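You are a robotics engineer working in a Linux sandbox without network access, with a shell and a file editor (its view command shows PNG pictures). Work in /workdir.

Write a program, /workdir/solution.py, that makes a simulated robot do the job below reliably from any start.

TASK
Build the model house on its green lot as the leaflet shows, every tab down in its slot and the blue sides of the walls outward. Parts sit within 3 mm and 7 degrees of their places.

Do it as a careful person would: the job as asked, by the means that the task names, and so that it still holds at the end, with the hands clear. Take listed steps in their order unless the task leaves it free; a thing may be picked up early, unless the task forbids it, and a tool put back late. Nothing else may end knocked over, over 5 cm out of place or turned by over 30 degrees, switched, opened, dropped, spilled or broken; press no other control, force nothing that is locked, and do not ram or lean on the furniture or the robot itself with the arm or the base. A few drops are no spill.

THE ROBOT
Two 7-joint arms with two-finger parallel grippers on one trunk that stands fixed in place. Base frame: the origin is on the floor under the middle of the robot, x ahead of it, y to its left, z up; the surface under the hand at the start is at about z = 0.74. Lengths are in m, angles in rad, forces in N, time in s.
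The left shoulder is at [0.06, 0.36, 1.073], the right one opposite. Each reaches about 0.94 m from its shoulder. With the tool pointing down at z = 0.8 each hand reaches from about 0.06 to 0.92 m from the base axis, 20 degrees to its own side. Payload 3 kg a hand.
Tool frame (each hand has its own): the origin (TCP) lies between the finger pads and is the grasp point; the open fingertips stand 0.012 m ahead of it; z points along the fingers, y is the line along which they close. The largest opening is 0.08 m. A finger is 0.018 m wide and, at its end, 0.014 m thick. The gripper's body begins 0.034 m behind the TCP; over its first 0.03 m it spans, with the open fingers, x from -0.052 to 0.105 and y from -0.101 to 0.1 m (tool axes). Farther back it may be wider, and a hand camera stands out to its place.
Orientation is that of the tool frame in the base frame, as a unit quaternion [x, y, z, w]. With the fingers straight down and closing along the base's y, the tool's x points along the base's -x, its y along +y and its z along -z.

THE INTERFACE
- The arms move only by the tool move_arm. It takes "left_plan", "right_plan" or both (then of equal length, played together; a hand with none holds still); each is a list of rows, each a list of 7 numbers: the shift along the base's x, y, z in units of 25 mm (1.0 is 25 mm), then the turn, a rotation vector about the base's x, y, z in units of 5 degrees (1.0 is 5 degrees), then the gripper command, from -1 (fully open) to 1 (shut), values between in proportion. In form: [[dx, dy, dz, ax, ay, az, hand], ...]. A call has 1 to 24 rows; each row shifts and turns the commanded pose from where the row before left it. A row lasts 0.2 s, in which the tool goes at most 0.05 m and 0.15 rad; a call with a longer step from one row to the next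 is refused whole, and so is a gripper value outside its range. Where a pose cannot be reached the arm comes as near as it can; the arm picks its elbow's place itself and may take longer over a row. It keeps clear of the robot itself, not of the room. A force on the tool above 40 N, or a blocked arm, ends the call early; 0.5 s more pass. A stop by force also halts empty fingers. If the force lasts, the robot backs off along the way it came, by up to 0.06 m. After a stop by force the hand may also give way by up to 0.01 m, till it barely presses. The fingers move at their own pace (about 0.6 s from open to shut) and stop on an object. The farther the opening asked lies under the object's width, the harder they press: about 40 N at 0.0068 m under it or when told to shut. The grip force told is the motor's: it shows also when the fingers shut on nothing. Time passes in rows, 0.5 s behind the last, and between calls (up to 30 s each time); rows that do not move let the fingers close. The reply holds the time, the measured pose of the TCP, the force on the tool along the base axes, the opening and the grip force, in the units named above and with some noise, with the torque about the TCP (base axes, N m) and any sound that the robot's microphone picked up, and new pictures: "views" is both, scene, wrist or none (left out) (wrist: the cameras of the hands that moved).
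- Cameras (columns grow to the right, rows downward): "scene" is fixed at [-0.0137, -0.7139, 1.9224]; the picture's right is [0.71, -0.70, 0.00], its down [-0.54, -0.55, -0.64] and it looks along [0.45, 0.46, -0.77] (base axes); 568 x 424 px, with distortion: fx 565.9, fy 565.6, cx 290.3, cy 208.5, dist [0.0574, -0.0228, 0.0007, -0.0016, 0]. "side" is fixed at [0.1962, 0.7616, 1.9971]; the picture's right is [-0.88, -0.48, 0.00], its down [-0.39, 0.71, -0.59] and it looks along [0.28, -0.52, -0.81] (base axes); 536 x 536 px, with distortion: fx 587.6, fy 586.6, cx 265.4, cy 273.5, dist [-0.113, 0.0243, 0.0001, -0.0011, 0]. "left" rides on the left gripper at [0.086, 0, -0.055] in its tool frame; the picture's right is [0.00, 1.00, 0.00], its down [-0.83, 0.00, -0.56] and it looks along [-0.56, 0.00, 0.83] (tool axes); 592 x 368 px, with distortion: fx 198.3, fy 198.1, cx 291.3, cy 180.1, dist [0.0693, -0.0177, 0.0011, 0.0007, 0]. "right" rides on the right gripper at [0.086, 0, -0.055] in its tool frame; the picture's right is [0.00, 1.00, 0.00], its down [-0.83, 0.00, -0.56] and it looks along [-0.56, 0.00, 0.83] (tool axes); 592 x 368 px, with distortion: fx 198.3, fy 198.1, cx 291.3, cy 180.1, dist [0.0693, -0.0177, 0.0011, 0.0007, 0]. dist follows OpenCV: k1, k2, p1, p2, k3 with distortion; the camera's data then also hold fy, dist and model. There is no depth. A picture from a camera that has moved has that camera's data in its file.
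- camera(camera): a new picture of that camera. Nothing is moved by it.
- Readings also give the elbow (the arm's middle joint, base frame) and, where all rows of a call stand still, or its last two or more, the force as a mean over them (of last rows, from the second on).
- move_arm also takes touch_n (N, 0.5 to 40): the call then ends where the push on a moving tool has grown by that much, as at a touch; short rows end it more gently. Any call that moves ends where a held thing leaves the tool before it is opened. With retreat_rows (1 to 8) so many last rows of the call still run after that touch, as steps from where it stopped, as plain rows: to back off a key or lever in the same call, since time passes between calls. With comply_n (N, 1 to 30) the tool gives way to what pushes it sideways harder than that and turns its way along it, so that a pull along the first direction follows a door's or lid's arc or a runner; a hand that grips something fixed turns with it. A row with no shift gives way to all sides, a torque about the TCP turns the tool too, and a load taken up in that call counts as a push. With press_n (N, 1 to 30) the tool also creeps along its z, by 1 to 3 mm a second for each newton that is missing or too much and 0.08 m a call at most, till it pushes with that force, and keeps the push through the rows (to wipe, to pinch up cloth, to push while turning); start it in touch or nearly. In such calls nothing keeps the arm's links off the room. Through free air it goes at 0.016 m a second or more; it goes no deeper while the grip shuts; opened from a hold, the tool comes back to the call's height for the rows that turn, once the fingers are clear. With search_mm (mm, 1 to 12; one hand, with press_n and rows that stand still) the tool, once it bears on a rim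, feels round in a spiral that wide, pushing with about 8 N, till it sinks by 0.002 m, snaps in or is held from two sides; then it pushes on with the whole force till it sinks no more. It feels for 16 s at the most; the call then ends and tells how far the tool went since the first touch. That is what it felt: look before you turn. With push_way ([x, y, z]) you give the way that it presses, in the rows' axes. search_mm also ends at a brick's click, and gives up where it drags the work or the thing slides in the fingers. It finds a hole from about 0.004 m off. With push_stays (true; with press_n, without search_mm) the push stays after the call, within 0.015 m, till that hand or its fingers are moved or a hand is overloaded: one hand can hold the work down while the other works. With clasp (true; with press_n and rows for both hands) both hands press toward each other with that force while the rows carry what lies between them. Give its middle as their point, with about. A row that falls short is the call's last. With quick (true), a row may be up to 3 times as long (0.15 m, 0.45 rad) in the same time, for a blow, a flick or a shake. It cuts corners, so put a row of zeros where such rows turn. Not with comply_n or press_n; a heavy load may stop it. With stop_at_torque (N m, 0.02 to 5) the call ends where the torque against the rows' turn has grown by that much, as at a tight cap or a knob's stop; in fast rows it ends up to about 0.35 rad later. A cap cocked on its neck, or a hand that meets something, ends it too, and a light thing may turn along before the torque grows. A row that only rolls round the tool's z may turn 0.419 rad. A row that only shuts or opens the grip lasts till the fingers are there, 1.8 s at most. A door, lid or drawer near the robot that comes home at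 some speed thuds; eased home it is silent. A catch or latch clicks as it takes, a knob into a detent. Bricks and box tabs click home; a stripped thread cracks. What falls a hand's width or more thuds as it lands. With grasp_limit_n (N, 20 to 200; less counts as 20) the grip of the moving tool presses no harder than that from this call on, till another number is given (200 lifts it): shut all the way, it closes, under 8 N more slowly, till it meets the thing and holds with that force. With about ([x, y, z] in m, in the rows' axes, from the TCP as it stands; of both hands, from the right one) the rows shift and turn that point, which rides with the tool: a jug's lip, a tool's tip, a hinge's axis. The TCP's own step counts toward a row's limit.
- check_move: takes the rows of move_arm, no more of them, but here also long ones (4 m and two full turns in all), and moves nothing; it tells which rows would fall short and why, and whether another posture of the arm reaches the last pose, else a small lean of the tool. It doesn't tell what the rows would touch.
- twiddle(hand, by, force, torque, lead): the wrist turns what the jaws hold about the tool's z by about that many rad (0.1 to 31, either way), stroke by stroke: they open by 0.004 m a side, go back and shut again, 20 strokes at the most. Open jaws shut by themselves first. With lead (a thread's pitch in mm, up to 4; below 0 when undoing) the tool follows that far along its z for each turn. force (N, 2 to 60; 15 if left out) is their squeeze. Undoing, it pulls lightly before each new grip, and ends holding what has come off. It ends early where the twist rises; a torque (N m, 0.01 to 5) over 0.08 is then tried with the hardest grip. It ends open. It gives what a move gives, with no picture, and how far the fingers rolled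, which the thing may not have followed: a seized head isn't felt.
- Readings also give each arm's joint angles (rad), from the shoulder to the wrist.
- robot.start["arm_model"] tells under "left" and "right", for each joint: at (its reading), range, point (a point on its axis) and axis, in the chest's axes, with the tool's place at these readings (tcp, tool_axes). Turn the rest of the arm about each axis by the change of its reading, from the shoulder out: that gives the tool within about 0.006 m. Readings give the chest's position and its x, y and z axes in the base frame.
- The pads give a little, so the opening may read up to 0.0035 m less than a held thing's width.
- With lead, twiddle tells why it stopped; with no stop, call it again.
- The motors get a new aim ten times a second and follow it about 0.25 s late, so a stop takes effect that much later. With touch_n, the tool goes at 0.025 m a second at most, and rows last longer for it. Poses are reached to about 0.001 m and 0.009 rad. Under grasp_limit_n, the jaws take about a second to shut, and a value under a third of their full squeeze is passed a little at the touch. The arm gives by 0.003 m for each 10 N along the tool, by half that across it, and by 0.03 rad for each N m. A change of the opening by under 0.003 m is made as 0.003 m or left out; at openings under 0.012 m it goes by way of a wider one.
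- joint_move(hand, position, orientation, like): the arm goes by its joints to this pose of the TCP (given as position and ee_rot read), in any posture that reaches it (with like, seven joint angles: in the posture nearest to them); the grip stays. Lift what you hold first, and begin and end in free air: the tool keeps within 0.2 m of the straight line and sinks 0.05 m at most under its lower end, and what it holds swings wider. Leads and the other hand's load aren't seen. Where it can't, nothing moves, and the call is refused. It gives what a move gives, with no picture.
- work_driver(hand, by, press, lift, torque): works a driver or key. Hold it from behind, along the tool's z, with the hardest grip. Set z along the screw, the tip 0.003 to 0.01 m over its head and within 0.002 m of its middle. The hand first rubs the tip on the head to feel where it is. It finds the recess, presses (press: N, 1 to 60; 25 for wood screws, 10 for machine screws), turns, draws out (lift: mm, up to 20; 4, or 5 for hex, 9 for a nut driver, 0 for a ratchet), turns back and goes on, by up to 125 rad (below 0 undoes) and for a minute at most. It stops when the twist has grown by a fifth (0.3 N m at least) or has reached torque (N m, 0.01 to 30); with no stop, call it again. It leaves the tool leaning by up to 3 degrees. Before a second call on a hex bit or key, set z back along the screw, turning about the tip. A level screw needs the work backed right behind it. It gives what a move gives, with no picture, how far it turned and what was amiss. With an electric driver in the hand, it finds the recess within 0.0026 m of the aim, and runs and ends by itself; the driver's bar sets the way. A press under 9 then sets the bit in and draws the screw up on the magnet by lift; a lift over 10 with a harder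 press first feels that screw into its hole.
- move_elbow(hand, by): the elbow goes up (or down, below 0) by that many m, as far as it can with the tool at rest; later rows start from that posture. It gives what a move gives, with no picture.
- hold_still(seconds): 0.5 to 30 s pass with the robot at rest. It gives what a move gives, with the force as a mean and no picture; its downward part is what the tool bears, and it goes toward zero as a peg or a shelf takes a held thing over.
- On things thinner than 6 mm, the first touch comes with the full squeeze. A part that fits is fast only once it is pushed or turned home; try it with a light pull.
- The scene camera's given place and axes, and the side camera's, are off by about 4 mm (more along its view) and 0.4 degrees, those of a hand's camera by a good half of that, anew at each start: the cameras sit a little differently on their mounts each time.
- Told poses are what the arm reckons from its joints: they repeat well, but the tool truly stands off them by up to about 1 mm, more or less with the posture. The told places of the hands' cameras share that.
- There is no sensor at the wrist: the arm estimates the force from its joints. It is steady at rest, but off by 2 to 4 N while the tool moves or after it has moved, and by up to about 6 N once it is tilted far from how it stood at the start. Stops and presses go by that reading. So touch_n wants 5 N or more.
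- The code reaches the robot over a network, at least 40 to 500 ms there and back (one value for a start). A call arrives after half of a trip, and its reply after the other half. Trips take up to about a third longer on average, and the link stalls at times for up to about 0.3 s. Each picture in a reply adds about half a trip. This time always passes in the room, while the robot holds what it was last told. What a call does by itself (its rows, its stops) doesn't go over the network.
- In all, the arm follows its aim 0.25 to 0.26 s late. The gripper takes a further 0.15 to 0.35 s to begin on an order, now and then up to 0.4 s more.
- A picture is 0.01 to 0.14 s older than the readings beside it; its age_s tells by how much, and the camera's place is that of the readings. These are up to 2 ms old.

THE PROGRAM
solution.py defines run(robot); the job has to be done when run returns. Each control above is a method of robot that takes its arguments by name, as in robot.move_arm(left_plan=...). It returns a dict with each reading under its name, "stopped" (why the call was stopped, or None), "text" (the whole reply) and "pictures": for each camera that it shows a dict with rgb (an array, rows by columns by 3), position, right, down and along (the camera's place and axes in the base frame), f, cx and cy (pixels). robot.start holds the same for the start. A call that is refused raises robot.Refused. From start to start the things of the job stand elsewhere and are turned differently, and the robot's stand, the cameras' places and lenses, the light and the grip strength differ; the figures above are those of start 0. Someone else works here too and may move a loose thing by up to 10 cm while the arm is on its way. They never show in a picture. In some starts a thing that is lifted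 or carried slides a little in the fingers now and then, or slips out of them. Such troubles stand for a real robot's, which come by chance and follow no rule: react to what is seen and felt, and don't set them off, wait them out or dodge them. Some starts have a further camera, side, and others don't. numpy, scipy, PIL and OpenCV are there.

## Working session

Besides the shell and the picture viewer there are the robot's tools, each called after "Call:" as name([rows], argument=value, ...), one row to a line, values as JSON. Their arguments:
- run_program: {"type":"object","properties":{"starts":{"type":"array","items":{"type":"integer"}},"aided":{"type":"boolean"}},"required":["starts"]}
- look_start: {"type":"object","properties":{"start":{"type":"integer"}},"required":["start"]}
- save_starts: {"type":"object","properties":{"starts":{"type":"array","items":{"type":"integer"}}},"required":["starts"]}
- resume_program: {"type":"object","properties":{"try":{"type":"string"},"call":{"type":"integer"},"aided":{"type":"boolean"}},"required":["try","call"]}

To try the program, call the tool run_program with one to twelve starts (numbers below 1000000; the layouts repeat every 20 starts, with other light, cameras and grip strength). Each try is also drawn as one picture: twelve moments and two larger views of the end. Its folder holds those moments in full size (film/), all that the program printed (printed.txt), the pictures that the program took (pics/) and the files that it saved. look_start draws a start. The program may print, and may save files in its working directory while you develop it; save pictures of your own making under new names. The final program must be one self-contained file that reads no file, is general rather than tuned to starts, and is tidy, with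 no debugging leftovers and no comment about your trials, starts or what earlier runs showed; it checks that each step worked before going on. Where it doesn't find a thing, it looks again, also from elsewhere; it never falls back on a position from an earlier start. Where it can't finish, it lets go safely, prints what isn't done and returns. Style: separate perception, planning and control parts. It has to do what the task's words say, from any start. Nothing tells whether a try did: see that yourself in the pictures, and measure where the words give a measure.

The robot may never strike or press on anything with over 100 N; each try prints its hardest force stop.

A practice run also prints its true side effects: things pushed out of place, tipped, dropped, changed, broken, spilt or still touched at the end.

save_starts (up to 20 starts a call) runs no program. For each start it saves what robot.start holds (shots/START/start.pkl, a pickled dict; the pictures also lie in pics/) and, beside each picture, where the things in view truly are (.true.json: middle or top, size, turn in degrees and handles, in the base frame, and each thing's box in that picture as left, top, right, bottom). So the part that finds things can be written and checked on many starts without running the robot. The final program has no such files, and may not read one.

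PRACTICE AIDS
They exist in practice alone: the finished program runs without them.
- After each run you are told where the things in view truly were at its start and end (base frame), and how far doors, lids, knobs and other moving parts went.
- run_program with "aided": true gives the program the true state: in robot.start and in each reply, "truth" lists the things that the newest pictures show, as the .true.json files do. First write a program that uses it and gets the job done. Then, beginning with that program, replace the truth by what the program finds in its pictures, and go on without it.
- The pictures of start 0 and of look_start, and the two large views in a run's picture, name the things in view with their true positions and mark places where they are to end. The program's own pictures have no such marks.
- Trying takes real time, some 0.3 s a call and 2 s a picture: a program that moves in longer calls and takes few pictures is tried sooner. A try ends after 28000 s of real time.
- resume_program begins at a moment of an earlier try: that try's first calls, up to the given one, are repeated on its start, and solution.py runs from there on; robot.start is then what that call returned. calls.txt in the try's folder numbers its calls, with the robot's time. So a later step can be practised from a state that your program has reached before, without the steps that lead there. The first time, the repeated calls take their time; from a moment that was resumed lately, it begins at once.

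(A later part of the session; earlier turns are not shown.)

```bash
cd /workdir && sed -n 291,551p src/d_planning.py
```

```text
                if pick:
                    tried.append((a, grasp))
                    passing = self.handover(self.arms[a], grasp, pick.width)
                    if passing:
                        yield SimpleNamespace(pick=pick, cost=costs[a, n] + pick.cost + passing.cost + 2.5)

        return cheapest(plans(), 4)

    def pick(self):
        plans = [self.direct()]
        if not plans[0] or plans[0].cost > 7:
            plans.append(self.by_handover())
        plan = cheapest(plans, 2)
        return plan and plan.pick

    def place(self, arm, grasp, width):
        """The seat to which this arm can bring the part, held as it is."""
        costs = self.seat_costs(arm, Grasps([grasp], [width], [0]))[:, 0]

        def plans():
            for k, in in_order(costs, 200):
                place = self.placing(arm, k, grasp, width)
                if place:
                    place.cost += costs[k]
                    yield place

        return cheapest(plans(), 6)

    def handover(self, giver, grasp, width):
        """Where the giver holds the part out, and how the other hand takes it so that it can place it."""
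        taker = next(arm for arm in self.arms if arm is not giver)
        seats = self.seat_costs(taker, self.grasps)
        relative = inverse(grasp) @ self.grasps.poses
        costs = seats.min(0) + self.grasps.costs + 0.8 * (relative[:, 2, 2] - 0.1) ** 2
        live = np.flatnonzero(np.isfinite(costs))
        points = self.grasps.probes(relative[live], live)
        for piece in gripper(np.eye(4), width):
            distances = piece.kind.body.distance(apply(inverse(piece.pose), points.reshape(-1, 3)))
            costs[live[(distances.reshape(points.shape[:2]) < 3 * MM).any(1)]] = np.inf
        release = min(width + 9 * MM, WIDEST)
        holding = Obstacles(gripper(np.eye(4), width) + gripper(np.eye(4), release)[:2]
                            + gripper(shift(0, 0, -0.02), release) + gripper(shift(0, 0, -BACK_OFF), release))

        def plans():
            meetings = 0
            for n, in in_order(costs, 150):
                for opening in self.openings(n)[:1]:
                    room = min(holding.room(gripper(backed(relative[n], back), opening), 8 * MM)
                               for back in (0, 0.02, BACK_OFF)) - 2 * MM
                    place = room >= 0 and cheapest((self.can_place(taker, k, n) for k, in in_order(seats[:, n], 6)), 1)
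                    if place and meetings < 12:
                        meetings += 1
                        meeting = self.meeting(giver, taker, relative[n], inverse(grasp), max(opening, release))
                        if meeting:
                            yield SimpleNamespace(
                                giver_tool=meeting.tool, grasp=self.grasps.poses[n], width=self.grasps.widths[n],
                                opening=opening, release=release,
                                cost=costs[n] + tightness(room) + place.cost + meeting.cost)

        return cheapest(plans(), 3)

    def meeting(self, giver, taker, relative, load, opening):
        """A pose for the giver's tool, low over the table, in which both arms are at ease."""
        turns = MEETING_TURNS[(MEETING_TURNS @ relative)[:, 2, 2] < 0.2]
        spots = np.array([(x, y, self.world.table.height + z) for x in (0.42, 0.52, 0.62)
                          for y in (-0.24, -0.12, 0, 0.12, 0.24) for z in (0.13, 0.19, 0.27)])
        tools = np.repeat(turns[None], len(spots), 0)
        tools[..., :3, 3] = spots[:, None]
        below = self.relief.at(spots) - self.world.table.height
        costs = giver.strain(tools) + (8 * (spots[:, 2] - spots[:, 2].min()) + 10 * below)[:, None]
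        live = np.isfinite(costs)
        costs[live] += taker.strain(tools[live] @ relative)
        for index in in_order(costs, 60):
            tool, taking = tools[index], tools[index] @ relative
            starts = backed(tool, BACK_OFF), backed(taking, BACK_OFF)
            giving = giver.shape(tool, opening)
            if (np.isfinite(giver.strain(starts[0]) + taker.strain(starts[1]))
                    and self.scene.room(giving + taker.shape(taking, opening) + [Thing(self.part.kind, tool @ load)],
                                        0.02) >= 0.02
                    and Obstacles(giving[3:]).room(taker.shape(taking, opening)[2:], 0.02) >= 0.02):
                return SimpleNamespace(tool=tool, cost=costs[index])
        return None


MEETING_TURNS = np.array([bring(EZ, way) @ spin for way in sphere_points(60) if way[2] < 0.2 for spin in ANY_TURN[::2]])


def seat_on_lot(world, step):
    """The destination of one step of the leaflet."""
    kind, at, side = step
    stops = [np.eye(4), *kind.leans]
    return Destination([world.lot.pose @ at @ stop @ twin for stop in stops for twin in kind.twins],
                       np.repeat(1.5 * np.arange(len(stops)), len(kind.twins)),
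                       world.lot.pose[:3, :2] @ side * 14 * MM)


def wobble(kind, rest):
    """What speaks against leaving a thing in this orientation: how easily it topples, and how far."""
    corners, weight = apply(rest, kind.body.corners), apply(rest, kind.skin.point.mean(0))
    heights = [apply(other, kind.skin.point.mean(0))[2] - lowest(kind, other) for other in (rest, *kind.rests)]
    foot = corners[corners[:, 2] < corners[:, 2].min() + 0.5 * MM] - weight
    lean = np.arctan2(max(min((foot @ spin[:3, 0]).max() for spin in ANY_TURN), 0), heights[0])
    return (heights[0] - min(heights)) / (8 * MM) * np.exp(-lean / (4 * DEG))


def ground_poses(world, part, count):
    """Poses in which a part could lie on the bare table, away from everything and from the edges, and their costs."""
    table, kind = world.table, part.kind
    spots = table.grid((0.33, table.low[1] + 0.15), (0.76, table.high[1] - 0.15), 0.05).reshape(-1, 3)
    free = np.min([thing.kind.body.distance(apply(inverse(thing.pose), spots + 0.005 * EZ))
                   for thing in world.known(part)], 0) - kind.body.radius
    costs = np.linalg.norm((spots - part.middle)[:, :2], axis=1) + 5 * np.exp(-free / 0.03)
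    chosen = np.argsort(costs)[:count]
    poses, drawbacks = [], []
    for rest in kind.rests:
        rest = nearest_rest(kind, rest, part.pose)
        lying = np.array(ANY_TURN[::3]) @ shift(-apply(rest, kind.body.middle) * (1, 1, 0) - lowest(kind, rest) * EZ) @ rest
        poses += [shift(spots[k]) @ at for k in chosen for at in lying]
        drawbacks += [np.repeat(costs[chosen], len(lying)) + wobble(kind, rest)]
    return np.array(poses), np.concatenate(drawbacks)


def best_destination(poses, costs, count):
    chosen = [k for k, in in_order(costs, count)]
    return Destination(poses[chosen], costs[chosen]) if chosen else None


def free_ground(world, part):
    """Anywhere out of the way, lying much as it does now."""
    poses, costs = ground_poses(world, part, 6)
    return best_destination(poses, costs + 3 * np.linalg.norm(poses[:, 2, :3] - part.pose[2, :3], axis=1), 48)


def staging_ground(world, arms, part, destination):
    """Places on the table from which one hand can take the part straight to its destination."""
    onward, (poses, costs) = Transfer(world, arms, part, destination), ground_poses(world, part, 30)
    grasps, onward_costs = onward.grasps, []
    for arm in arms:
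        placing = onward.seat_costs(arm, grasps) + grasps.costs
        usable = list(itertools.islice((n for k, n in in_order(placing, 400) if onward.can_place(arm, k, n)), 40))
        if usable:
            some = Grasps(grasps.poses[usable], grasps.widths[usable], placing.min(0)[usable])
            onward_costs.append([(onward.rough_costs(arm, at, some) + some.costs).min() for at in poses])
    return best_destination(poses, costs + np.min(onward_costs, 0), 80) if onward_costs else None


def nearest_twin(kind, seat, at):
    """Of the poses that are as good as this seat, the one nearest to a given pose."""
    if len(kind.twins) > 2:
        return pose(bring(at[:3, 2], seat[:3, 2])[:3, :3] @ at[:3, :3], seat[:3, 3])
    return min(seat @ kind.twins, key=lambda twin: angle_between(twin, at))


def misfit(part, seat):
    """How far a part is from its seat: aside, above it at its highest, and turned."""
    seat = nearest_twin(part.kind, seat, part.pose)
    offsets = apply(part.pose, part.kind.body.corners) - apply(seat, part.kind.body.corners)
    return SimpleNamespace(aside=np.linalg.norm((part.pose - seat)[:2, 3]), rise=(part.pose - seat)[2, 3],
                           worst=np.linalg.norm(offsets, axis=1).max(), turned=angle_between(part.pose, seat))


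def hover_height(world, part, seat, side):
    """The least height above and beside its seat at which the part is clear of everything."""
    scene, heights = Obstacles(world.known(part), world.table), np.arange(22, 130, 4) * MM
    return next((height for height in heights
                 if scene.room([Thing(part.kind, shift(side) @ seat @ shift(0, 0, height))], 9 * MM) >= 8 * MM), heights[-1])


def burdens(world, part):
    """The other parts that would be carried along or upset if this one were lifted."""
    return [other for other in world.known(part) if other in world.parts and any(
        gap(part.kind.body, shift(0, 0, lift) @ part.pose, other.kind.body, other.pose) < -1.5 * MM
        for lift in (0.006, 0.012, 0.025, 0.04))]


def plan_press(world, arms, part):
    """A tool pose in which the shut fingertips rest on top of a part."""
    corners = apply(part.pose, part.kind.body.corners)
    top = corners[part.kind.body.corners[:, 2] > part.kind.body.high[2] - 1 * MM].mean(0)
    tools = shift(top + 12 * MM * EZ) @ turn(EY, np.pi) @ np.array(ANY_TURN)
    costs = np.array([arm.strain(tools) for arm in arms])

    def plans():
        for a, k in in_order(costs, 48):
            scene = Obstacles(world.known(part), world.table, arms[1 - a].parked)
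            room = min(scene.room(arms[a].shape(backed(tools[k], back), 0)) for back in (-8 * MM, 0.02))
            if room >= 0:
                yield SimpleNamespace(arm=arms[a], tool=tools[k], cost=costs[a, k] + tightness(room))

    return cheapest(plans(), 10)


def plan_route(arm, start, goal, opening, new_opening, load, scene):
    """Legs of tool poses on the lowest way that is clear (back and up; onward across, down and in), or None.

    The fingers change their opening once the hand is up. load is the held part, posed in the tool's frame.
    """
    def room(tool, width, wanted):
        movers = arm.shape(tool, width) + ([Thing(load.kind, tool @ load.pose)] if load else [])
        return scene.room(movers, max(wanted, 0) + 1 * MM, wanted)

    def clear(tools, width, wanted):
        return all(room(tool, width, wanted) >= wanted for tool in tools)

    def legs(*stops):
        return [between(a, b, 0.015, 1) for a, b in zip(stops, stops[1:]) if distance_between(a, b) > 1e-6]

    feet = [[backed(end, back) for back in (0, 0.05, 0.1) if not back or not load and np.isfinite(arm.strain(backed(end, back)))]
            for end in (start, goal)]
    slacks = [min(room(end, width, -1), 0) - 2 * MM for end, width in ((start, opening), (goal, new_opening))]
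    far = np.linalg.norm((goal - start)[:2, 3]) > 0.05
    bottom = max(min(start[2, 3], goal[2, 3]), scene.floor + (0.12 if far and not load else 0))
    for wanted in (0.012, 0.004) if load else (0.022, 0.006):
        for first, last in itertools.product(*feet):
            for height in np.arange(bottom, scene.floor + 0.42, 0.02):
                up, over = [shift(0, 0, max(0, height - end[2, 3])) @ end for end in (first, last)]
                across = list(arm.sweep(up, over))
                if (np.isfinite(arm.strain(np.array(across[len(across) // 4:]))).all()
                        and clear([up, *across[::-1]], max(opening, new_opening), wanted)):
                    out, down = legs(start, first, up), legs(over, last, goal)
                    if clear(sum(out, []), opening, slacks[0]) and clear(sum(down, []), new_opening, slacks[1]):
                        return SimpleNamespace(up=out, onward=[across, *down])
                    break
    return None


def camera_tool(position, yaw, pitch):
    """The tool pose that puts the camera here, heading along yaw and pitched this far up from straight down."""
    axes = np.array([[0, 1, 0], [1, 0, 0], [0, 0, -1.0]]).T
    return shift(position) @ turn(EZ, yaw) @ turn(EY, -pitch) @ pose(axes) @ inverse(CAMERA_ON_TOOL)


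@lru_cache(None)
def sight_poses():
    """Lines of sight onto the origin, and tool poses with the camera at the origin that look along them."""
    lines, tools, askew = [], [], []
    for azimuth, elevation, aside in itertools.product(np.arange(0, 360, 15) * DEG, np.array([24, 36, 48, 60, 74]) * DEG,
                                                       (-28 * DEG, 0, 28 * DEG)):
        lines.append(np.r_[np.cos(elevation) * np.array([np.cos(azimuth), np.sin(azimuth)]), -np.sin(elevation)])
        tools.append(camera_tool(np.zeros(3), azimuth + aside, 104 * DEG - elevation))
        askew.append(abs(aside))
    return np.array(lines), np.array(tools), np.array(askew)


def plan_view(arm, start, points, distance, scene, screens, avoid=(), elevation=50):
    """A tool pose from which the camera sees these points, from a side unlike the lines to avoid."""
    lines, tools, askew = [np.concatenate([array] * 2) for array in sight_poses()]
    ranges = np.repeat([distance, 1.3 * distance], len(lines) // 2)
    eyes = points.mean(0) - ranges[:, None] * lines
    tools[:, :3, 3] += eyes
    costs = (arm.strain(tools) + askew + 2 * (ranges / distance - 1) + (np.arcsin(-lines[:, 2]) / DEG - elevation) ** 2 / 900
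             + np.linalg.norm(tools[:, :3, 3] - start[:3, 3], axis=1) + 0.1 * (3 - (tools * start)[:, :3, :3].sum((1, 2))))
    for line in avoid:
        costs += 3 * np.exp(-(np.arccos(np.clip(lines @ line, -1, 1)) / (35 * DEG)) ** 2)

    def plans():
        for k, in in_order(costs, 250):
            if scene.room(arm.shape(tools[k], WIDEST), 0.026) >= 0.025:
                yield SimpleNamespace(arm=arm, tool=tools[k], cost=costs[k] + 5 * screens.hidden(points, eyes[k]).mean())

    return cheapest(plans(), 30)
```

```bash
cd /workdir && cat src/e_control.py; cat dev/hooks.py
```

```text
# =============================================================================================
# Control
# =============================================================================================

# Strides and swings per row of 0.2 s.
TRAVEL, CARRY, CAREFUL, GUARDED, CREEP = (0.045, 0.145), (0.022, 0.1), (0.008, 0.05), (0.0025, 0.02), (0.001, 0.01)
TOUCH = 9.0


class Hand:
    """One arm and its gripper: moves them, and keeps track of what they were told and what they hold."""

    def __init__(self, rig, name):
        self.rig, self.name, self.arm, self.eye = rig, name, Arm(name, rig.robot.start), Eye()
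        self.aim, self.opening = self.tool, 80 * MM
        self.part = self.grasp = self.part_width = self.held_width = None

    @property
    def tool(self):
        reading = self.rig.reading
        return pose(Rotation.from_quat(reading[self.name + '_ee_rot']).as_matrix(), reading[self.name + '_position'])

    @property
    def width(self):
        return self.rig.reading[self.name + '_gripper_width']

    @property
    def shape(self):
        return self.arm.shape(self.tool, self.width)

    def rows(self, poses):
        rows, last = [], self.aim
        for at in poses:
            step = difference(at, last)
            rows.append([*(step[:3] / 0.025).tolist(), *(step[3:] / (5 * DEG)).tolist(), 1 - float(self.opening) / 0.04])
            last = at
        return rows

    def play(self, poses, **guards):
        """Play one pose per row. Returns why the robot stopped early, or None."""
        for first in range(0, len(poses), 24):
            some = poses[first:first + 24]
            reply = self.rig.robot.move_arm(**{self.name + '_plan': self.rows(some)}, **guards)
            self.rig.reading = reply
            strayed = reply['stopped'] or 'press_n' in guards or 'commanded pose is now' in reply['text']
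            self.aim = self.tool if strayed else some[-1]
            if self.part:
                self.part.pose = self.tool @ inverse(self.grasp)
                if self.width < 0.45 * self.held_width or 'left the tool' in (reply['stopped'] or ''):
                    part, self.part = self.part, None
                    raise Dropped(part)
            if reply['stopped']:
                return reply['stopped']
        return None

    def timed(self, poses, pace, start=None):
        """One pose per row along a path, at a pace; it comes to rest at the end."""
        path = [self.aim if start is None else start, *poses]
        spans = [max(distance_between(a, b) / pace[0], angle_between(a, b) / pace[1], 1e-9) for a, b in zip(path, path[1:])]
        marks, timed = np.r_[0, np.cumsum(spans)], []
        for mark in np.linspace(0, marks[-1], int(np.ceil(marks[-1])) + 1)[1:]:
            k = min(np.searchsorted(marks, mark), len(spans))
            timed.append(nudge(path[k - 1], difference(path[k], path[k - 1]) * (mark - marks[k - 1]) / spans[k - 1]))
        return timed + [path[-1]]

    def follow(self, legs, pace):
        """Go through free air, and check that the hand got there."""
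        poses = []
        for leg in legs:
            poses += self.timed(leg, pace, poses[-1] if poses else None)
        if not poses:
            return
        if self.play(poses):
            raise Setback('the %s hand was stopped on its way' % self.name)
        if distance_between(self.tool, poses[-1]) > 5 * MM or angle_between(self.tool, poses[-1]) > 3 * DEG:
            raise Setback('the %s hand could not reach its goal' % self.name)

    def feel(self, *stages):
        """Go to each (pose, pace) in turn, stopping at a touch. Returns whether something was touched."""
        poses = []
        for goal, pace in stages:
            poses += self.timed([goal], pace, poses[-1] if poses else None)
        return bool(self.play(poses, touch_n=TOUCH))

    def grope(self, way, force, breadth):
        """Push along a way while feeling round for the hole."""
        self.play([self.aim] * 2, press_n=force, search_mm=breadth / MM, push_way=way.tolist())

    def set_opening(self, opening):
        if abs(opening - self.opening) > 2 * MM:
            self.opening = opening
            self.play([self.aim])

    def take(self, part, grasp, width):
        """Close on a part, and check by the opening that it is between the fingers."""
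        self.set_opening(0)
        if not max(width - 5 * MM, 1 * MM) < self.width < width + 4 * MM:
            raise Setback('the fingers did not close on the ' + part.kind.name)
        self.part, self.grasp, self.part_width, self.held_width = part, grasp, width, self.width

    def let_go(self, opening):
        """Open, and draw back along the fingers."""
        self.part = None
        self.set_opening(opening)
        self.follow([[backed(self.aim, 12 * MM)]], CAREFUL)
        self.follow([[backed(self.aim, BACK_OFF - 12 * MM)]], CARRY)


class Dropped(Setback):
    def __init__(self, part):
        super().__init__('the %s slipped out of the fingers' % part.kind.name)
        self.part = part


class Rig:
    """The robot: its two hands and its latest readings."""

    def __init__(self, robot):
        self.robot, self.reading = robot, robot.start
        self.hands = [Hand(self, name) for name in ('left', 'right')]

    def other(self, hand):
        return self.hands[hand is self.hands[0]]

    def holder(self, part):
        return next((hand for hand in self.hands if hand.part is part), None)

    def hand_of(self, arm):
        return next(hand for hand in self.hands if hand.arm is arm)

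    def move_both(self, goals):
        """Both empty hands at once, on straight lines high above the table."""
        paths = [hand.timed(hand.arm.sweep(hand.aim, goal), TRAVEL) for hand, goal in zip(self.hands, goals)]
        count = max(map(len, paths))
        paths = [path + path[-1:] * (count - len(path)) for path in paths]
        for first in range(0, count, 24):
            self.reading = self.robot.move_arm(**{hand.name + '_plan': hand.rows(path[first:first + 24])
                                                  for hand, path in zip(self.hands, paths)})
            for hand, path in zip(self.hands, paths):
                hand.aim = hand.tool if self.reading['stopped'] else path[first:first + 24][-1]
            if self.reading['stopped']:
                raise Setback('the hands were stopped on their way')

    def picture(self, hand, table):
        picture = self.robot.camera(camera=hand.name)['pictures'][hand.name]
        return View(hand.eye, picture, fingers(hand.tool, hand.width) + self.other(hand).shape, table)


# ---- development hooks ----
import os as _os, time as _time, pickle as _pickle, traceback as _tb, functools as _ft
np.set_printoptions(precision=1, suppress=True, linewidth=200)
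_S = SimpleNamespace(log=None, depth=0, n=0, t=0.0, builder=None, truth=None, rec=None, npic=0)
def _log(*a):
    if _S.log: print('%4d %5.0f %4.0f %s%s' % (_S.n, _S.t, _time.process_time(), ' ' * _S.depth, ' '.join(map(str, a))), file=_S.log, flush=True)
def _mm(v): return np.round(np.asarray(v) * 1e3, 1)
def _six(d): return '%s %s' % (_mm(d[:3]), np.round(d[3:] / DEG, 1))
def _name(a):
    if isinstance(a, Thing): return a.kind.name
    if isinstance(a, Hand): return a.name
    if isinstance(a, float): return '%.3f' % a
    if isinstance(a, Exception): return repr(a)
    return ''
def _wrap(owner, name, after=None, before=None):
    f = getattr(owner, name) if not isinstance(owner, dict) else owner[name]
    @_ft.wraps(f)
    def g(*a, **k):
        pre = before(*a, **k) if before else None
        if not after: _log(name, *filter(None, map(_name, a)))
        _S.depth += 1
        try: r = f(*a, **k)
        finally: _S.depth -= 1
        if after:
            m = after(r, pre, *a, **k)
            if m: _log(name, m)
        return r
    if isinstance(owner, dict): owner[name] = g
    else: setattr(owner, name, g)
_TN = {'hall wall': 'notched hall wall', 'gable': 'gable wall', 'lot': 'model lot'}
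def _err(th):
    if not _S.truth or th.pose is None: return ''
    key = th.kind.name.split()[0]
    c = [t for t in _S.truth if key in t['name']]
    if not c: return ''
    t = min(c, key=lambda t: np.linalg.norm(th.middle - t['centre']))
    return 'ERR%s' % _mm(th.middle - t['centre'])
def _fit(f): return 'c%.1f e%.2f n%.0f %s' % (f.colour, f.edges, f.covered, 'ok' if f.good else 'BAD')
def _off(part):
    b = _S.builder
    if part not in b.steps or b.world.lot.pose is None: return ''
    s = nearest_twin(part.kind, b.seat(part), part.pose); d = difference(inverse(s) @ part.pose, np.eye(4))
    return 'seat ' + _six(d) if np.linalg.norm(d[:3]) < .1 else ''
def _tilt(T): return 'tilt%.0f' % (np.arccos(np.clip(-T[2, 2], -1, 1)) / DEG)
for _n in ('install', 'recover', 'press', 'set_aside', 'pick_up', 'hand_over', 'put_down', 'insert', 'withdraw', 'inspect'):
    if hasattr(Builder, _n): _wrap(Builder, _n)
for _n in ('survey', 'hunt', 'locate', 'sweep_table'): _wrap(Scout, _n)
_wrap(globals(), 'search', lambda r, p, kind, views, *a, **k: '%s v%d %s' % (kind.name, len(views), r and '%s at %s z%s %s' % (_fit(r[1]), _mm(r[0].middle).round(), np.round(r[0].pose[:3, 2] * 100), _err(r[0]))))
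_wrap(World, 'absent', lambda r, p, *a: r and str([t.kind.name for t in r]))
_wrap(World, 'calibrate', lambda r, p, w, views: ' | '.join(_six(difference(h.eye.mount, np.eye(4))) for h in _S.builder.rig.hands) + ' table %.1f %s' % (w.table.height * 1e3, _err(w.lot)))
_J = []
_wrap(globals(), 'judge', lambda r, p, *a: _J.__setitem__(slice(None), [r]))
_wrap(World, 'confirm', lambda r, p, w, part, *a: '%s %s %s %s' % (r, _fit(_J[0]), _six(difference(part.pose, p)), _err(part)), lambda w, part, *a: part.pose)
_wrap(World, 'fit_in_hand', lambda r, p, w, part, tool, *a, **k: '%s in tool %s %s' % (r, _six(difference(inverse(tool) @ part.pose, inverse(tool) @ p)), _err(part)), lambda w, part, *a, **k: part.pose)
_wrap(World, 'fit_with_lot', lambda r, p, w, part, f, own, others: 'part %s lot %s dlot %s %s slack %s' % (_fit(r[0]), _fit(r[1]), _six(difference(w.lot.pose, p)), _off(part), [_six(difference(v.slack, np.eye(4))) for v in others]), lambda w, *a: w.lot.pose)
_wrap(Transfer, 'pick', lambda r, p, t: r and '%s %s g%s o%.0f' % (r.arm.name, _tilt(t.part.pose @ r.grasp), _mm(r.grasp[:3, 3]), r.opening * 1e3) or 'NONE')
_wrap(Transfer, 'place', lambda r, p, t, arm, g, w: r and '%s %s k%d c%.1f' % (arm.name, _tilt(r.seat @ g), r.index, r.cost) or 'NONE')
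def _force(h): return np.array(h.rig.reading[h.name + '_force'])
_wrap(Hand, 'feel', lambda r, p, h, *st: '%s %s left %s F%s w%.1f' % (h.name, 'TOUCH' if r else '-', _six(difference(h.tool, st[-1][0])), _force(h), h.width * 1e3))
_wrap(Hand, 'grope', lambda r, p, h, *a: '%s F%s %s' % (_six(difference(h.tool, p)), _force(h), h.rig.reading['stopped']), lambda h, *a: h.tool)
_wrap(Hand, 'take', lambda r, p, h, *a: 'w%.1f F%s' % (h.width * 1e3, _force(h)))
_wrap(globals(), 'plan_route', lambda r, p, arm, *a: not r and arm.name + ' NONE')
_wrap(globals(), 'plan_view', lambda r, p, arm, *a: None)
_wrap(Builder, '__init__', lambda r, p, b, *a: setattr(_S, 'builder', b))
class _Robot:
    def __init__(s, robot):
        s.robot, s.start, s.Refused = robot, robot.start, robot.Refused
        s.keep('start', {}, robot.start)
    def keep(s, name, k, r):
        if r.get('truth'):
            _S.truth = r['truth']
        if _S.rec:
            q = dict(r); q.pop('text', None) if r.get('truth') else None
            q['pictures'] = {n: dict(p, rgb=cv2.imencode('.png', p['rgb'], [cv2.IMWRITE_PNG_COMPRESSION, 1])[1]) for n, p in (r.get('pictures') or {}).items() if name != 'start'}
            _pickle.dump((name, k, q), _S.rec); _S.rec.flush()
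    def __getattr__(s, name):
        def call(**k):
            r = getattr(s.robot, name)(**k); _S.n += 1; _S.t = r.get('t', _S.t)
            s.keep(name, k, r)
            if r.get('stopped'): _log('STOPPED', r['stopped'][:150])
            for line in r.get('text', '').split('\n'):
                if 'sound' in line.lower() or 'heard' in line.lower(): _log('SOUND', line[:100])
            return r
        return call
_run, _print = run, print
def _say(*a, **k):
    if 'file' not in k: _log('SAY', *a)
    _print(*a, **k)
print = _say
def run(robot, replay=None):
    _S.log = replay or open('log.txt', 'w'); _S.rec = None if replay else open('rec.pkl', 'wb')
    try: _run(_Robot(robot))
    except Exception: _log(_tb.format_exc()); _print(_tb.format_exc()[-600:])
    _print('calls', _S.n, 'sim', round(_S.t), 'cpu', round(_time.process_time()))
```

```bash
cd /workdir && cat src/f_job.py
```

```text
# =============================================================================================
# The job
# =============================================================================================

SURVEY_SPOTS = [(0.36, 0.17), (0.6, 0.17), (0.6, 0.46), (0.36, 0.46)]
ENTRY_HEIGHT = TAB_DEPTH + 3 * MM
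OVERSHOOT = 1.5 * MM
ATTEMPTS = 12


def landmarks(kind, at):
    """A few points spread over a thing, for a camera to aim at."""
    return apply(at, kind.skin.point[:40].astype(float))


class Scout:
    """Gets the hands about, and keeps the world up to date with what their cameras see."""

    def __init__(self, rig, world):
        self.rig, self.world = rig, world

    def travel(self, hand, goal, opening=None, close=False):
        """Take a hand to a pose on a clear way; `close` lets it come right up to the other hand."""
        things, other, table = self.world.known(hand.part), self.rig.other(hand).shape, self.world.table
        scene = Obstacles(things + other, table) if close else Obstacles(things, table, other)
        load = hand.part and Thing(hand.part.kind, inverse(hand.grasp))
        legs = plan_route(hand.arm, hand.aim, goal, hand.width, opening or hand.width, load, scene)
        if legs is None:
            raise Setback('the %s hand has no clear way' % hand.name)
        if opening and abs(opening - hand.opening) > 2 * MM:
            hand.follow(legs.up, TRAVEL)
            hand.opening, legs.up = opening, []
        hand.follow(legs.up + legs.onward, CARRY if load else TRAVEL)

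    def park(self, hand):
        if not hand.part and np.abs(difference(hand.aim, hand.arm.parking)).max() > 0.03:
            self.travel(hand, hand.arm.parking, close=True)

    def go_alone(self, hand, goal, opening=None):
        self.park(self.rig.other(hand))
        self.travel(hand, goal, opening)

    def picture(self, hand):
        return self.rig.picture(hand, self.world.table)

    def look_at(self, points, distance, earlier, subject, hands=None):
        """A view of these points, from another side than the earlier views."""
        world, plans = self.world, []
        avoid = [unit(points.mean(0) - view.camera[:3, 3]) for view in earlier]
        for hand in hands or [hand for hand in self.rig.hands if not hand.part]:
            other = self.rig.other(hand)
            scene = Obstacles(world.known(), world.table, other.shape if other.part else other.arm.parked)
            plans.append(plan_view(hand.arm, hand.aim, points, distance, scene, Obstacles(world.known(subject)), avoid))
        plan = cheapest(plans, 2)
        if not plan:
            raise Setback('no camera can get a view')
        hand = self.rig.hand_of(plan.arm)
        self.go_alone(hand, plan.tool, WIDEST)
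        return self.picture(hand)

    def post_observer(self, worker, points, stops):
        """Bring the other hand to where it sees these points from the side, clear of the worker's next stops."""
        world, hand = self.world, self.rig.other(worker)
        working = [piece for stop in stops for piece in worker.arm.shape(stop, WIDEST)]
        line = unit(points.mean(0) - (worker.aim @ CAMERA_ON_TOOL)[:3, 3])
        plan = plan_view(hand.arm, hand.aim, points, 0.17, Obstacles(world.known(), world.table, worker.shape + working),
                         Obstacles(world.known(worker.part) + worker.shape), [line, line * (-1, -1, 1)], 36)
        if not plan:
            return []
        self.travel(hand, plan.tool, WIDEST)
        return [hand]

    def sweep_table(self, pitch, yaw):
        views = []
        for hand in self.rig.hands:
            if hand.aim[2, 3] < self.world.table.height + 0.24:
                self.park(hand)
            hand.set_opening(WIDEST)
        for x, y in SURVEY_SPOTS:
            self.rig.move_both([camera_tool((x, y * hand.arm.side, 1.1), yaw * hand.arm.side * DEG, pitch * DEG)
                                for hand in self.rig.hands])
            views += [self.picture(hand) for hand in self.rig.hands]
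        return views

    def survey(self):
        """Find everything, and calibrate both cameras on the lot."""
        world, views = self.world, self.sweep_table(28, 0)
        world.table.find_sides(views)
        world.stand.pose = find_stand(views, world.table)
        self.find_all(world.bases, views)
        world.calibrate(views)
        world.fill_rack()
        self.find_all(sorted((part for part in world.parts if part.kind not in RACK_ORDER),
                             key=lambda part: -part.kind.skin.area), views)
        for hand in self.rig.hands:
            near = []
            for _ in range(3):
                near.append(self.look_at(landmarks(LOT, world.lot.pose), 0.22, near, world.lot, [hand]))
            world.review(near)
            views += near
        world.calibrate(views)

    def find_all(self, things, views):
        for thing in things:
            self.world.find(thing, views)
        for thing in things:
            if thing.pose is None:
                self.hunt(thing, views)

    def examine(self, thing, spot, distance, radius):
        """Look at a spot from several sides till the thing is found there. Returns the views, or None."""
        views = []
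        for count in (2, 3, 5):
            points = spot + 0.03 * sphere_points(20) if thing.pose is None else landmarks(thing.kind, thing.pose)
            while len(views) < count:
                views.append(self.look_at(points, distance, views, thing))
            self.world.review(views, thing)
            sure, likeliest = self.world.find(thing, views, (spot, radius))
            if sure and (np.linalg.norm(likeliest - spot) < 0.04 and distance < 0.25 or count > 2):
                return views
            if likeliest is not None and (sure or count > 2):
                spot, distance, thing.pose = likeliest, 0.2, thing.pose if sure else None
        return None

    def hunt(self, thing, views=None):
        """Search the whole table for a thing, and look closer at the likeliest place."""
        for pitch, yaw in ((28, 0), (42, 35), (15, -35)):
            thing.pose = None
            if not views:
                views = self.sweep_table(pitch, yaw)
                self.world.review(views)
            likeliest = self.world.find(thing, views)[1]
            if likeliest is not None and (views := self.examine(thing, likeliest, 0.24, 0.15)):
                return views
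            views = None
        thing.pose = None
        raise Impasse('the %s is not to be found' % thing.kind.name)

    def locate(self, thing, distance=0.2, radius=0.15):
        """Make sure where a thing is. Returns the views that show it."""
        return thing.pose is not None and self.examine(thing, thing.middle, distance, radius) or self.hunt(thing)


class Builder:
    """Works through the leaflet, looking before each move and checking after it."""

    def __init__(self, robot):
        self.rig, self.world = Rig(robot), World()
        self.scout, self.arms = Scout(self.rig, self.world), [hand.arm for hand in self.rig.hands]
        self.steps = dict(zip(self.world.parts, LEAFLET_STEPS))
        self.placed = []

    def build(self):
        self.persist(self.scout.survey)
        for part in self.steps:
            self.persist(self.install, part)
            self.placed.append(part)

    def persist(self, action, *arguments):
        """Try an action again and again, putting things straight after each setback."""
        setback = None
        for _ in range(ATTEMPTS):
            try:
                if setback:
                    self.recover(setback)
                return action(*arguments)
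            except Setback as latest:
                setback = latest
                print('setback:', setback)
        raise Impasse(setback)

    def recover(self, setback):
        """Free the hands, and look for what was dropped."""
        for hand in self.rig.hands:
            if not hand.part and hand.opening == 0:
                hand.let_go(min(hand.width + 12 * MM, WIDEST))
        if isinstance(setback, Dropped):
            part = setback.part
            part.pose = Relief(self.world.known(part), self.world.table).rest(part.kind, part.pose[None])[0]
            self.scout.locate(part, 0.3, 0.3)

    def seat(self, part):
        return self.world.lot.pose @ self.steps[part][1]

    def is_seated(self, part):
        off = misfit(part, self.seat(part))
        return off.aside < 2 * MM and off.rise < 1.2 * MM and off.turned < 3.5 * DEG

    def is_started(self, part):
        off = misfit(part, self.seat(part))
        return off.aside < 2.5 * MM and off.rise < 6.5 * MM and off.turned < 12 * DEG

    def install(self, part):
        """Bring one part to its seat, from whatever state it is in."""
        world = self.world
        if not self.rig.holder(part):
            views = self.scout.locate(part)
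            if self.is_started(part) and self.check(part, views):
                return
            self.fetch(part, seat_on_lot(world, self.steps[part]))
        destination = seat_on_lot(world, self.steps[part])
        place = self.arrange(part, destination)
        if not place:
            self.put_down(part, staging_ground(world, self.arms, part, destination))
            raise Setback('the %s has to be taken anew' % part.kind.name)
        watchers = self.insert(self.rig.holder(part), place)
        if not self.check(part, [self.scout.picture(hand) for hand in watchers]):
            raise Setback('the %s is not seated' % part.kind.name)

    def check(self, part, views):
        """Whether the part is seated; one that has only started into its slot is pressed home first."""
        for last in (False, False, True):
            fit, _ = self.world.fit_with_lot(part, loose_freedom(part), views[0], views[1:])
            if not fit.good or not self.is_started(part):
                return False
            if self.is_seated(part) or last:
                return self.is_seated(part)
            self.press(part)
            views = self.scout.locate(part)

    def press(self, part):
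        plan = plan_press(self.world, self.arms, part)
        if not plan:
            raise Setback('there is no room to press the ' + part.kind.name)
        hand, rise = self.rig.hand_of(plan.arm), max(misfit(part, self.seat(part)).rise, 0)
        self.scout.go_alone(hand, backed(plan.tool, 0.02), 1 * MM)
        hand.feel((backed(plan.tool, 3 * MM), GUARDED), (backed(plan.tool, -rise - 4 * MM), CREEP))
        hand.follow([[backed(plan.tool, BACK_OFF)]], CAREFUL)
        part.pose = nearest_twin(part.kind, self.seat(part), part.pose)

    def fetch(self, part, destination):
        """Pick a part up, after clearing away whatever lies on it or bars the way to it."""
        world = self.world
        for burden in burdens(world, part):
            if burden not in self.placed:
                self.set_aside(burden)
                self.scout.locate(part)
        pick = Transfer(world, self.arms, part, destination).pick()
        if not pick and (staging := staging_ground(world, self.arms, part, destination)):
            pick = Transfer(world, self.arms, part, staging).pick()
        if not pick:
            loose = [other for other in world.known(part) if other in world.parts and other not in self.placed]
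            nearest = min(loose, key=lambda other: gap(part.kind.body, part.pose, other.kind.body, other.pose, 0.12),
                          default=None)
            if nearest and gap(part.kind.body, part.pose, nearest.kind.body, nearest.pose, 0.12) < 0.12:
                self.set_aside(nearest)
            raise Setback('there is no room to take the ' + part.kind.name)
        self.pick_up(part, pick)

    def set_aside(self, part):
        self.scout.locate(part)
        pick = Transfer(self.world, self.arms, part, free_ground(self.world, part)).pick()
        if not pick:
            raise Setback('the %s cannot be moved out of the way' % part.kind.name)
        self.pick_up(part, pick)
        self.put_down(part)
        self.scout.locate(part)

    def pick_up(self, part, pick):
        hand, world = self.rig.hand_of(pick.arm), self.world
        self.scout.go_alone(hand, backed(part.pose @ pick.grasp, BACK_OFF), pick.opening)
        view = self.scout.picture(hand)
        if not world.confirm(part, view):
            raise Setback('the %s is no longer where it was' % part.kind.name)
        self.close_in(hand, part, pick)
        if hand.feel((shift(0, 0, 14 * MM) @ hand.aim, GUARDED)):
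            hand.feel((shift(0, 0, -1 * MM) @ hand.aim, CREEP))
            hand.let_go(pick.opening)
            raise Setback('the %s does not come free' % part.kind.name)

    def close_in(self, hand, part, plan):
        tool = part.pose @ plan.grasp
        if hand.feel((backed(tool, 0.032), CAREFUL), (backed(tool, 3 * MM), GUARDED), (tool, CREEP)):
            if distance_between(hand.tool, tool) > 2 * MM:
                hand.follow([[backed(tool, BACK_OFF)]], CAREFUL)
                raise Setback('the fingers met something on their way to the ' + part.kind.name)
        hand.take(part, plan.grasp, plan.width)

    def arrange(self, part, destination):
        """How the held part gets to a destination, after a handover if it needs one; None if it cannot."""
        hand, transfer = self.rig.holder(part), Transfer(self.world, self.arms, part, destination)
        place = transfer.place(hand.arm, hand.grasp, hand.part_width)
        if not place and (passing := transfer.handover(hand.arm, hand.grasp, hand.part_width)):
            self.hand_over(hand, passing)
            hand = self.rig.holder(part)
            place = transfer.place(hand.arm, hand.grasp, hand.part_width)
        return place

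    def hand_over(self, giver, passing):
        taker, part = self.rig.other(giver), giver.part
        self.scout.go_alone(giver, passing.giver_tool)
        self.scout.travel(taker, backed(part.pose @ passing.grasp, BACK_OFF), passing.opening, close=True)
        expected = part.pose
        if not self.world.fit_in_hand(part, giver.tool, [self.scout.picture(hand) for hand in (taker, giver)]):
            part.pose = expected
        giver.grasp = inverse(part.pose) @ giver.tool
        if distance_between(part.pose, expected) > 5 * MM:
            raise Setback('the %s has shifted in the fingers' % part.kind.name)
        self.close_in(taker, part, passing)
        giver.let_go(passing.release)
        self.scout.park(giver)

    def put_down(self, part, destination=None):
        """Lay the held part on the table, if it can be at the given destination."""
        place = destination and self.arrange(part, destination) or self.arrange(part, free_ground(self.world, part))
        if not place:
            raise Setback('there is nowhere to put the %s down' % part.kind.name)
        hand = self.rig.holder(part)
        tool = place.seat @ hand.grasp
        self.scout.go_alone(hand, shift(0, 0, 0.025) @ tool)
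        hand.feel((shift(0, 0, 8 * MM) @ tool, GUARDED), (shift(0, 0, -0.5 * MM) @ tool, CREEP))
        hand.let_go(place.opening)

    def insert(self, hand, place):
        """Put the held part into its slot and let go. Returns the hands whose cameras see it."""
        world, part, grasp = self.world, hand.part, hand.grasp
        side = seat_on_lot(world, self.steps[part]).side
        on_lot, height = inverse(world.lot.pose) @ place.seat, hover_height(world, part, place.seat, side)

        def seat():
            return nearest_twin(part.kind, world.lot.pose @ on_lot, part.pose)

        def tool(rise, aside=0.0):
            return shift(aside * side) @ seat() @ shift(0, 0, rise) @ hand.grasp

        self.scout.go_alone(hand, shift(side) @ place.seat @ shift(0, 0, height) @ grasp)
        points = np.vstack([landmarks(part.kind, part.pose)[::2], apply(place.seat, 0.02 * sphere_points(20) * (1, 1, 0))])
        watchers = [hand, *self.scout.post_observer(hand, points, [tool(0), backed(tool(0), BACK_OFF)])]
        for _ in range(3):
            self.sight(watchers)
            if distance_between(seat(), place.seat) > 8 * MM or distance_between(hand.grasp, grasp) > 4 * MM:
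                raise Setback('the %s or the lot has shifted' % part.kind.name)
            if np.abs(difference(tool(height, 1), hand.aim) / np.repeat([3 * MM, 2 * DEG], 3)).max() < 1:
                break
            hand.feel((tool(height, 1), GUARDED))
        entry = ENTRY_HEIGHT if side.any() or height < 25 * MM else height - 4 * MM
        hand.feel((tool(height - 2 * MM, 1), GUARDED), (tool(entry, 1), GUARDED), (tool(entry), GUARDED),
                  (tool(-OVERSHOOT), CREEP))
        if (hand.tool - tool(0))[2, 3] > 1.2 * MM and distance_between(hand.tool, tool((hand.tool - tool(0))[2, 3])) < 2 * MM:
            hand.grope(-seat()[:3, 2], 10, 3 * MM)
        if (hand.tool - tool(0))[2, 3] > 5 * MM:
            hand.feel((shift(0, 0, height - (hand.tool - tool(0))[2, 3]) @ hand.aim, GUARDED))
            raise Setback('the %s does not go in' % part.kind.name)
        hand.let_go(place.opening)
        return watchers

    def sight(self, watchers):
        """Measure how the first hand holds its part, and where the lot is."""
        hand, world = watchers[0], self.world
        views = [self.scout.picture(watcher) for watcher in watchers]
        world.review(views, hand.part)
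        if not world.fit_in_hand(hand.part, hand.tool, views, with_lot=True):
            raise Setback('the %s cannot be made out in the fingers' % hand.part.kind.name)
        hand.grasp = inverse(hand.part.pose) @ hand.tool

    def withdraw(self):
        """Lay down whatever is still held, and take both hands away."""
        for hand in self.rig.hands:
            if hand.part:
                self.put_down(hand.part)
        for hand in sorted(self.rig.hands, key=lambda hand: -hand.aim[2, 3]):
            self.scout.park(hand)


def run(robot):
    builder = Builder(robot)
    for stage in (builder.build, lambda: builder.persist(builder.withdraw)):
        try:
            stage()
        except (Impasse, robot.Refused) as reason:
            print('stopped:', reason)
    missing = [part.kind.name for part in builder.steps if part not in builder.placed]
    print('not done: ' + ', '.join(missing) if missing else 'the house is built')
```

```bash
cd /workdir && ls runs | tail -8 && cat dev/replay.py dev/t9.py && sed -n 1,75p runs/010_start6/log.txt | cut -c1-200
```

```text
007_start6
007_start7
007_start8
007_start9
008_start4
009_start0
010_start3
010_start6
"""replay.py RUN: replays a recorded try through the current sources; use replay(run, stop_at) from scripts."""
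import os,sys,pickle,types
os.environ['OMP_NUM_THREADS']=os.environ['OPENBLAS_NUM_THREADS']='1'
import cv2,numpy as np
class Stop(BaseException): pass
def records(run):
    f=open(f'/workdir/runs/{run}/rec.pkl','rb')
    while True:
        try: name,k,r=pickle.load(f)
        except EOFError: return
        r.setdefault('text','')
        for p in r['pictures'].values(): p['rgb']=cv2.imdecode(p['rgb'],1)
        yield name,k,r
class Fake:
    class Refused(Exception): pass
    def __init__(s,run,stop): s.it=records(run); s.start=next(s.it)[2]; s.n=0; s.stop=stop
    def __getattr__(s,name):
        def call(**k):
            s.n+=1
            if s.n>s.stop: raise Stop
            n,kk,r=next(s.it,(None,)*3)
            if n!=name or set(kk)!=set(k): print('DIVERGED at',s.n,n,name); raise Stop
            return r
        return call
def module(run,own=True):
    m=types.ModuleType('m'); src=open(f'/workdir/runs/{run}/solution.py').read() if own else open('/workdir/dev/sol.py').read()+open('/workdir/dev/hooks.py').read()
    exec(compile(src,f'/workdir/runs/{run}/solution.py' if own else 'sol','exec'),m.__dict__); return m
def replay(m,run,stop=10**9,log=None):
    try: m.run(Fake(run,stop),log or open(os.devnull,'w'))
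    except Stop: pass
    return m._S.builder
if __name__=='__main__':
    replay(module(sys.argv[1],len(sys.argv)<3),sys.argv[1],log=sys.stdout)
from replay import *
from sol import *
np.set_printoptions(precision=2,suppress=True,linewidth=170)
def tool_of(rd,h): return pose(Rotation.from_quat(rd[h+'_ee_rot']).as_matrix(),rd[h+'_position'])
R=[(n,k,{a:b for a,b in r.items() if a!='pictures'}) for n,k,r in records(sys.argv[1])][:60]
for dec,meas in ((9,0),(2,0),(3,0),(9,1),(2,1)):
    aim={h:tool_of(R[0][2],h) for h in('left','right')}; D=[]
    for n,(name,k,r) in enumerate(R[1:],1):
        if name!='move_arm': continue
        for h in aim:
            if h+'_plan' in k:
                for row in np.round(k[h+'_plan'],dec): aim[h]=nudge(aim[h],np.r_[np.array(row[:3])*.025,np.array(row[3:6])*5*DEG])
                d=difference(tool_of(r,h),aim[h]); D.append(np.r_[d[:3]*1e3,d[3:]/DEG])
                if meas: aim[h]=tool_of(r,h)
    print(dec,meas,np.sqrt(np.mean(np.square(D),0)))
print(R[33][2].keys())
   0     0    0 survey
   0     0    0  sweep_table
  12    10    2  search lot v8 c2.5 e0.76 n105038 ok at [691. -98. 751.] z[ -0.  -0. 100.] ERR[ 1.1  2.3 -0. ]
  12    10    6  search rack v8 c0.6 e0.65 n76895 ok at [667. 226. 748.] z[ -1.   1. 100.] 
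  12    10    7  search strip v8 c2.7 e0.87 n25732 ok at [ 616. -433.  748.] z[ -0.  -0. 100.] 
  12    10    7  calibrate [ 1.  -1.2 -2.1] [-0.1  0.   0.1] | [-0.9  1.3  0.7] [0.1 0.  0.1] table 739.9 ERR[ 1.8  2.  -0.4]
  12    10    9  search roof v8 c2.7 e0.71 n20963 ok at [ 781. -430.  764.] z[ -1.  -0. 100.] ERR[1.3 1.9 0.1]
  12    10    9  search chimney v8 c1.2 e0.90 n4073 ok at [ 617. -308.  803.] z[ -0.  -0. 100.] ERR[ 1.9  1.6 -0.9]
  12    10   10  search porch v8 c2.2 e0.67 n1398 ok at [ 492. -486.  765.] z[ -0.   0. 100.] ERR[ 1.8  1.2 -0.8]
  12    10   12  search cherry tree v8 c2.8 e0.77 n1422 ok at [ 516. -606.  771.] z[ -2.   1. 100.] ERR[ 2.2  0.7 -2.9]
  12    10   13  search cypress v8 c2.6 e0.82 n3587 ok at [ 552. -321.  752.] z[  1. 100.   0.] ERR[ 2.7  1.9 -1.3]
  12    10   15  search cypress v8 c2.3 e0.77 n1633 ok at [ 852. -194.  753.] z[ 89. -46.   0.] ERR[ 2.6  1.5 -0.1]
  12    10   16  search sign v8 c2.0 e0.72 n1164 ok at [ 656. -447.  768.] z[ -0.   0. 100.] ERR[ 1.7  2.7 -0.5]
  26    54   17  absent ['porch', 'roof', 'cherry tree', 'cypress']
  26    54   17  absent ['porch', 'roof', 'cherry tree', 'cypress']
  26    54   18  search porch v3 c-0.1 e0.16 n651 BAD at [ 622. -592.  805.] z[59. 77. 25.] ERR[ 131.8 -105.1   39.4]
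  26    54   18  absent ['porch', 'roof', 'cherry tree', 'cypress']
  26    54   18  search roof v3 c2.9 e0.72 n10839 ok at [ 778. -428.  766.] z[  2.  -1. 100.] ERR[-2.   3.9  1.7]
  26    54   18  absent ['porch', 'cherry tree', 'cypress']
  26    54   20  search cherry tree v3 c0.0 e0.00 n0 BAD at [ 516. -606.  771.] z[ -2.   1. 100.] ERR[ 2.2  0.7 -2.9]
  26    54   20  absent ['porch', 'cherry tree', 'cypress']
  26    54   20  search cypress v3 c1.5 e0.75 n501 ok at [ 550. -327.  752.] z[ -1. 100.  -3.] ERR[ 0.5 -3.8 -0.6]
  26    54   21  calibrate [-0.7 -1.1 -4.4] [0.1 0.2 0. ] | [-1.2  1.9  1.1] [0.3 0.  0.1] table 740.2 ERR[ 1.   0.8 -0.1]
  26    54   21 install hall wall
  26    54   21  locate hall wall
  30    66   21   absent ['cypress']
  30    66   21   absent ['cypress']
  30    66   21   search cypress v2 c0.0 e0.00 n0 BAD at [ 550. -327.  752.] z[ -1. 100.  -3.] ERR[ 0.5 -3.8 -0.6]
  30    66   21   search hall wall v2 c2.5 e0.76 n9477 ok at [641. 109. 780.] z[ -0.  -1. 100.] ERR[-0.3  0.9  2.4]
  30    66   22  pick right tilt1 g[ 0.  0. 46.] o22
  30    66   22  pick_up hall wall
  32    71   22   confirm True c2.8 e0.87 n2557 ok [ 0.   0.3 -1. ] [-0.3 -0.3 -0.1] ERR[-0.4  1.3  1.4]
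  33    76   22   feel right - left [-1.1  0.4  1.4] [-0.  -0.1  0. ] F[-1.1 -1.5 -0.5] w22.4
  34    77   22   take w5.4 F[-1.1 -1.9 -0.4]
  35    79   22   feel right - left [-0.8  0.4  1.3] [-0.  -0.1  0. ] F[-2.2  1.5 -0.6] w5.4
  35    79   22  place right tilt0 k0 c0.1
  35    79   22  insert right
  37    84   22   absent ['cypress']
  37    84   22   absent ['cypress']
  37    84   22   search cypress v1 c1.2 e0.18 n3583 BAD at [ 710. -179.  874.] z[ -2. -74.  67.] ERR[-138.5   16.7  121.1]
  37    84   22    fit_with_lot part c3.0 e0.95 n4511 ok lot c2.7 e0.91 n75892 ok dlot [-1.9  2.3 -0.7] [ 0.  -0.2  0. ] seat [ 1.   1.  19.5] [-0.2  0.5  0.2] slack []
  37    84   22   fit_in_hand True in tool [-1.1  0.   4.1] [ 0.1 -0.4  0.1] ERR[-0.7  3.  -1.5]
  37    84   22 SAY setback: the hall wall or the lot has shifted
  37    84   22 recover Setback('the hall wall or the lot has shifted')
  37    84   22 install hall wall
  37    84   22  place right tilt0 k0 c0.1
  37    84   22  insert right
  39    86   23    fit_with_lot part c3.0 e0.95 n4506 ok lot c2.7 e0.92 n73151 ok dlot [ 0. -0.  0.] [0. 0. 0.] seat [ 0.1 -1.1 23.4] [-0.1 -0.1  0.2] slack []
  39    86   23   fit_in_hand True in tool [ 0.   0.1 -0.4] [-0.  -0.2 -0. ] ERR[-0.9  2.1 -0.6]
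  40    92   23   feel right - left [-0.4 -0.5  1.2] [-0. -0. -0.] F[ 1.5 -0.3 -0.3] w5.4
  44    96   23  fit_with_lot part c2.9 e0.94 n2458 ok lot c2.7 e0.93 n60735 ok dlot [ 0.   0.1 -0. ] [-0. -0. -0.] seat [-0.4 -0.6 -0.6] [-0.5  0.2  0. ] slack []
  44    96   23 install cross wall
  44    96   23  locate cross wall
  49   103   23   absent ['fence']
  49   103   23   absent ['fence']
  49   103   24   search fence v2 c0.8 e0.76 n377 ok at [677. 361. 776.] z[ -9. -12. -99.] ERR[-10.3  20.2  11.8]
  49   103   24   search cross wall v2 c1.3 e0.81 n5613 ok at [647. 142. 781.] z[ -0.  -0. 100.] ERR[-1.4  0.8  2.6]
  49   103   24  pick right tilt0 g[-19.   0.  46.] o22
  49   103   24  pick_up cross wall
  51   109   24   confirm True c2.8 e0.90 n1792 ok [-1.9  1.  -0.4] [-0.2  0.2  0.2] ERR[-3.3  1.9  2.1]
  52   114   24   feel right - left [-0.9  0.5  1.6] [-0.3 -0.1 -0.3] F[-1.1  0.3 -1.2] w21.6
  53   115   24   take w5.4 F[-0.9  0.4 -1.3]
  54   117   24   feel right - left [-0.8 -0.6  1.6] [-0.3 -0.1 -0.2] F[ 0.1 -0.5 -0.6] w5.4
  54   117   24  place right tilt0 k1 c0.1
  54   117   24  insert right
  57   126   25    fit_with_lot part c1.9 e0.96 n2977 ok lot c2.8 e0.92 n60978 ok dlot [ 1.7 -2.5 -0.6] [0.2 0.1 0. ] seat [ 4.9 -3.1 58.5] [-0.3  0.4  0.1] slack []
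  57   126   25   fit_in_hand True in tool [1.1 0.2 5. ] [-0.4 -0.4  0.1] ERR[ 0.8  0.6 -1.1]
  57   126   25 SAY setback: the cross wall or the lot has shifted
  57   126   25 recover Setback('the cross wall or the lot has shifted')
  57   126   25 install cross wall
  57   126   25  place right tilt0 k1 c0.1
  57   126   25  insert right
  59   129   25    fit_with_lot part c2.0 e0.96 n2896 ok lot c2.8 e0.91 n60072 ok dlot [-0.  -0.1 -0. ] [ 0.1 -0.  -0. ] seat [ 1.6  0.1 63. ] [0.2 0.1 0.1] slack []
  59   129   25   fit_in_hand True in tool [-0.1 -0.3  0.4] [-0.  -0.1 -0.1] ERR[ 1.2  0.4 -1.5]
  61   140   25    STOPPED stopped in row 24 (right hand): the force on the tool changed by as much as was asked; the commanded pose now lies on the row's line, as far along as 
```

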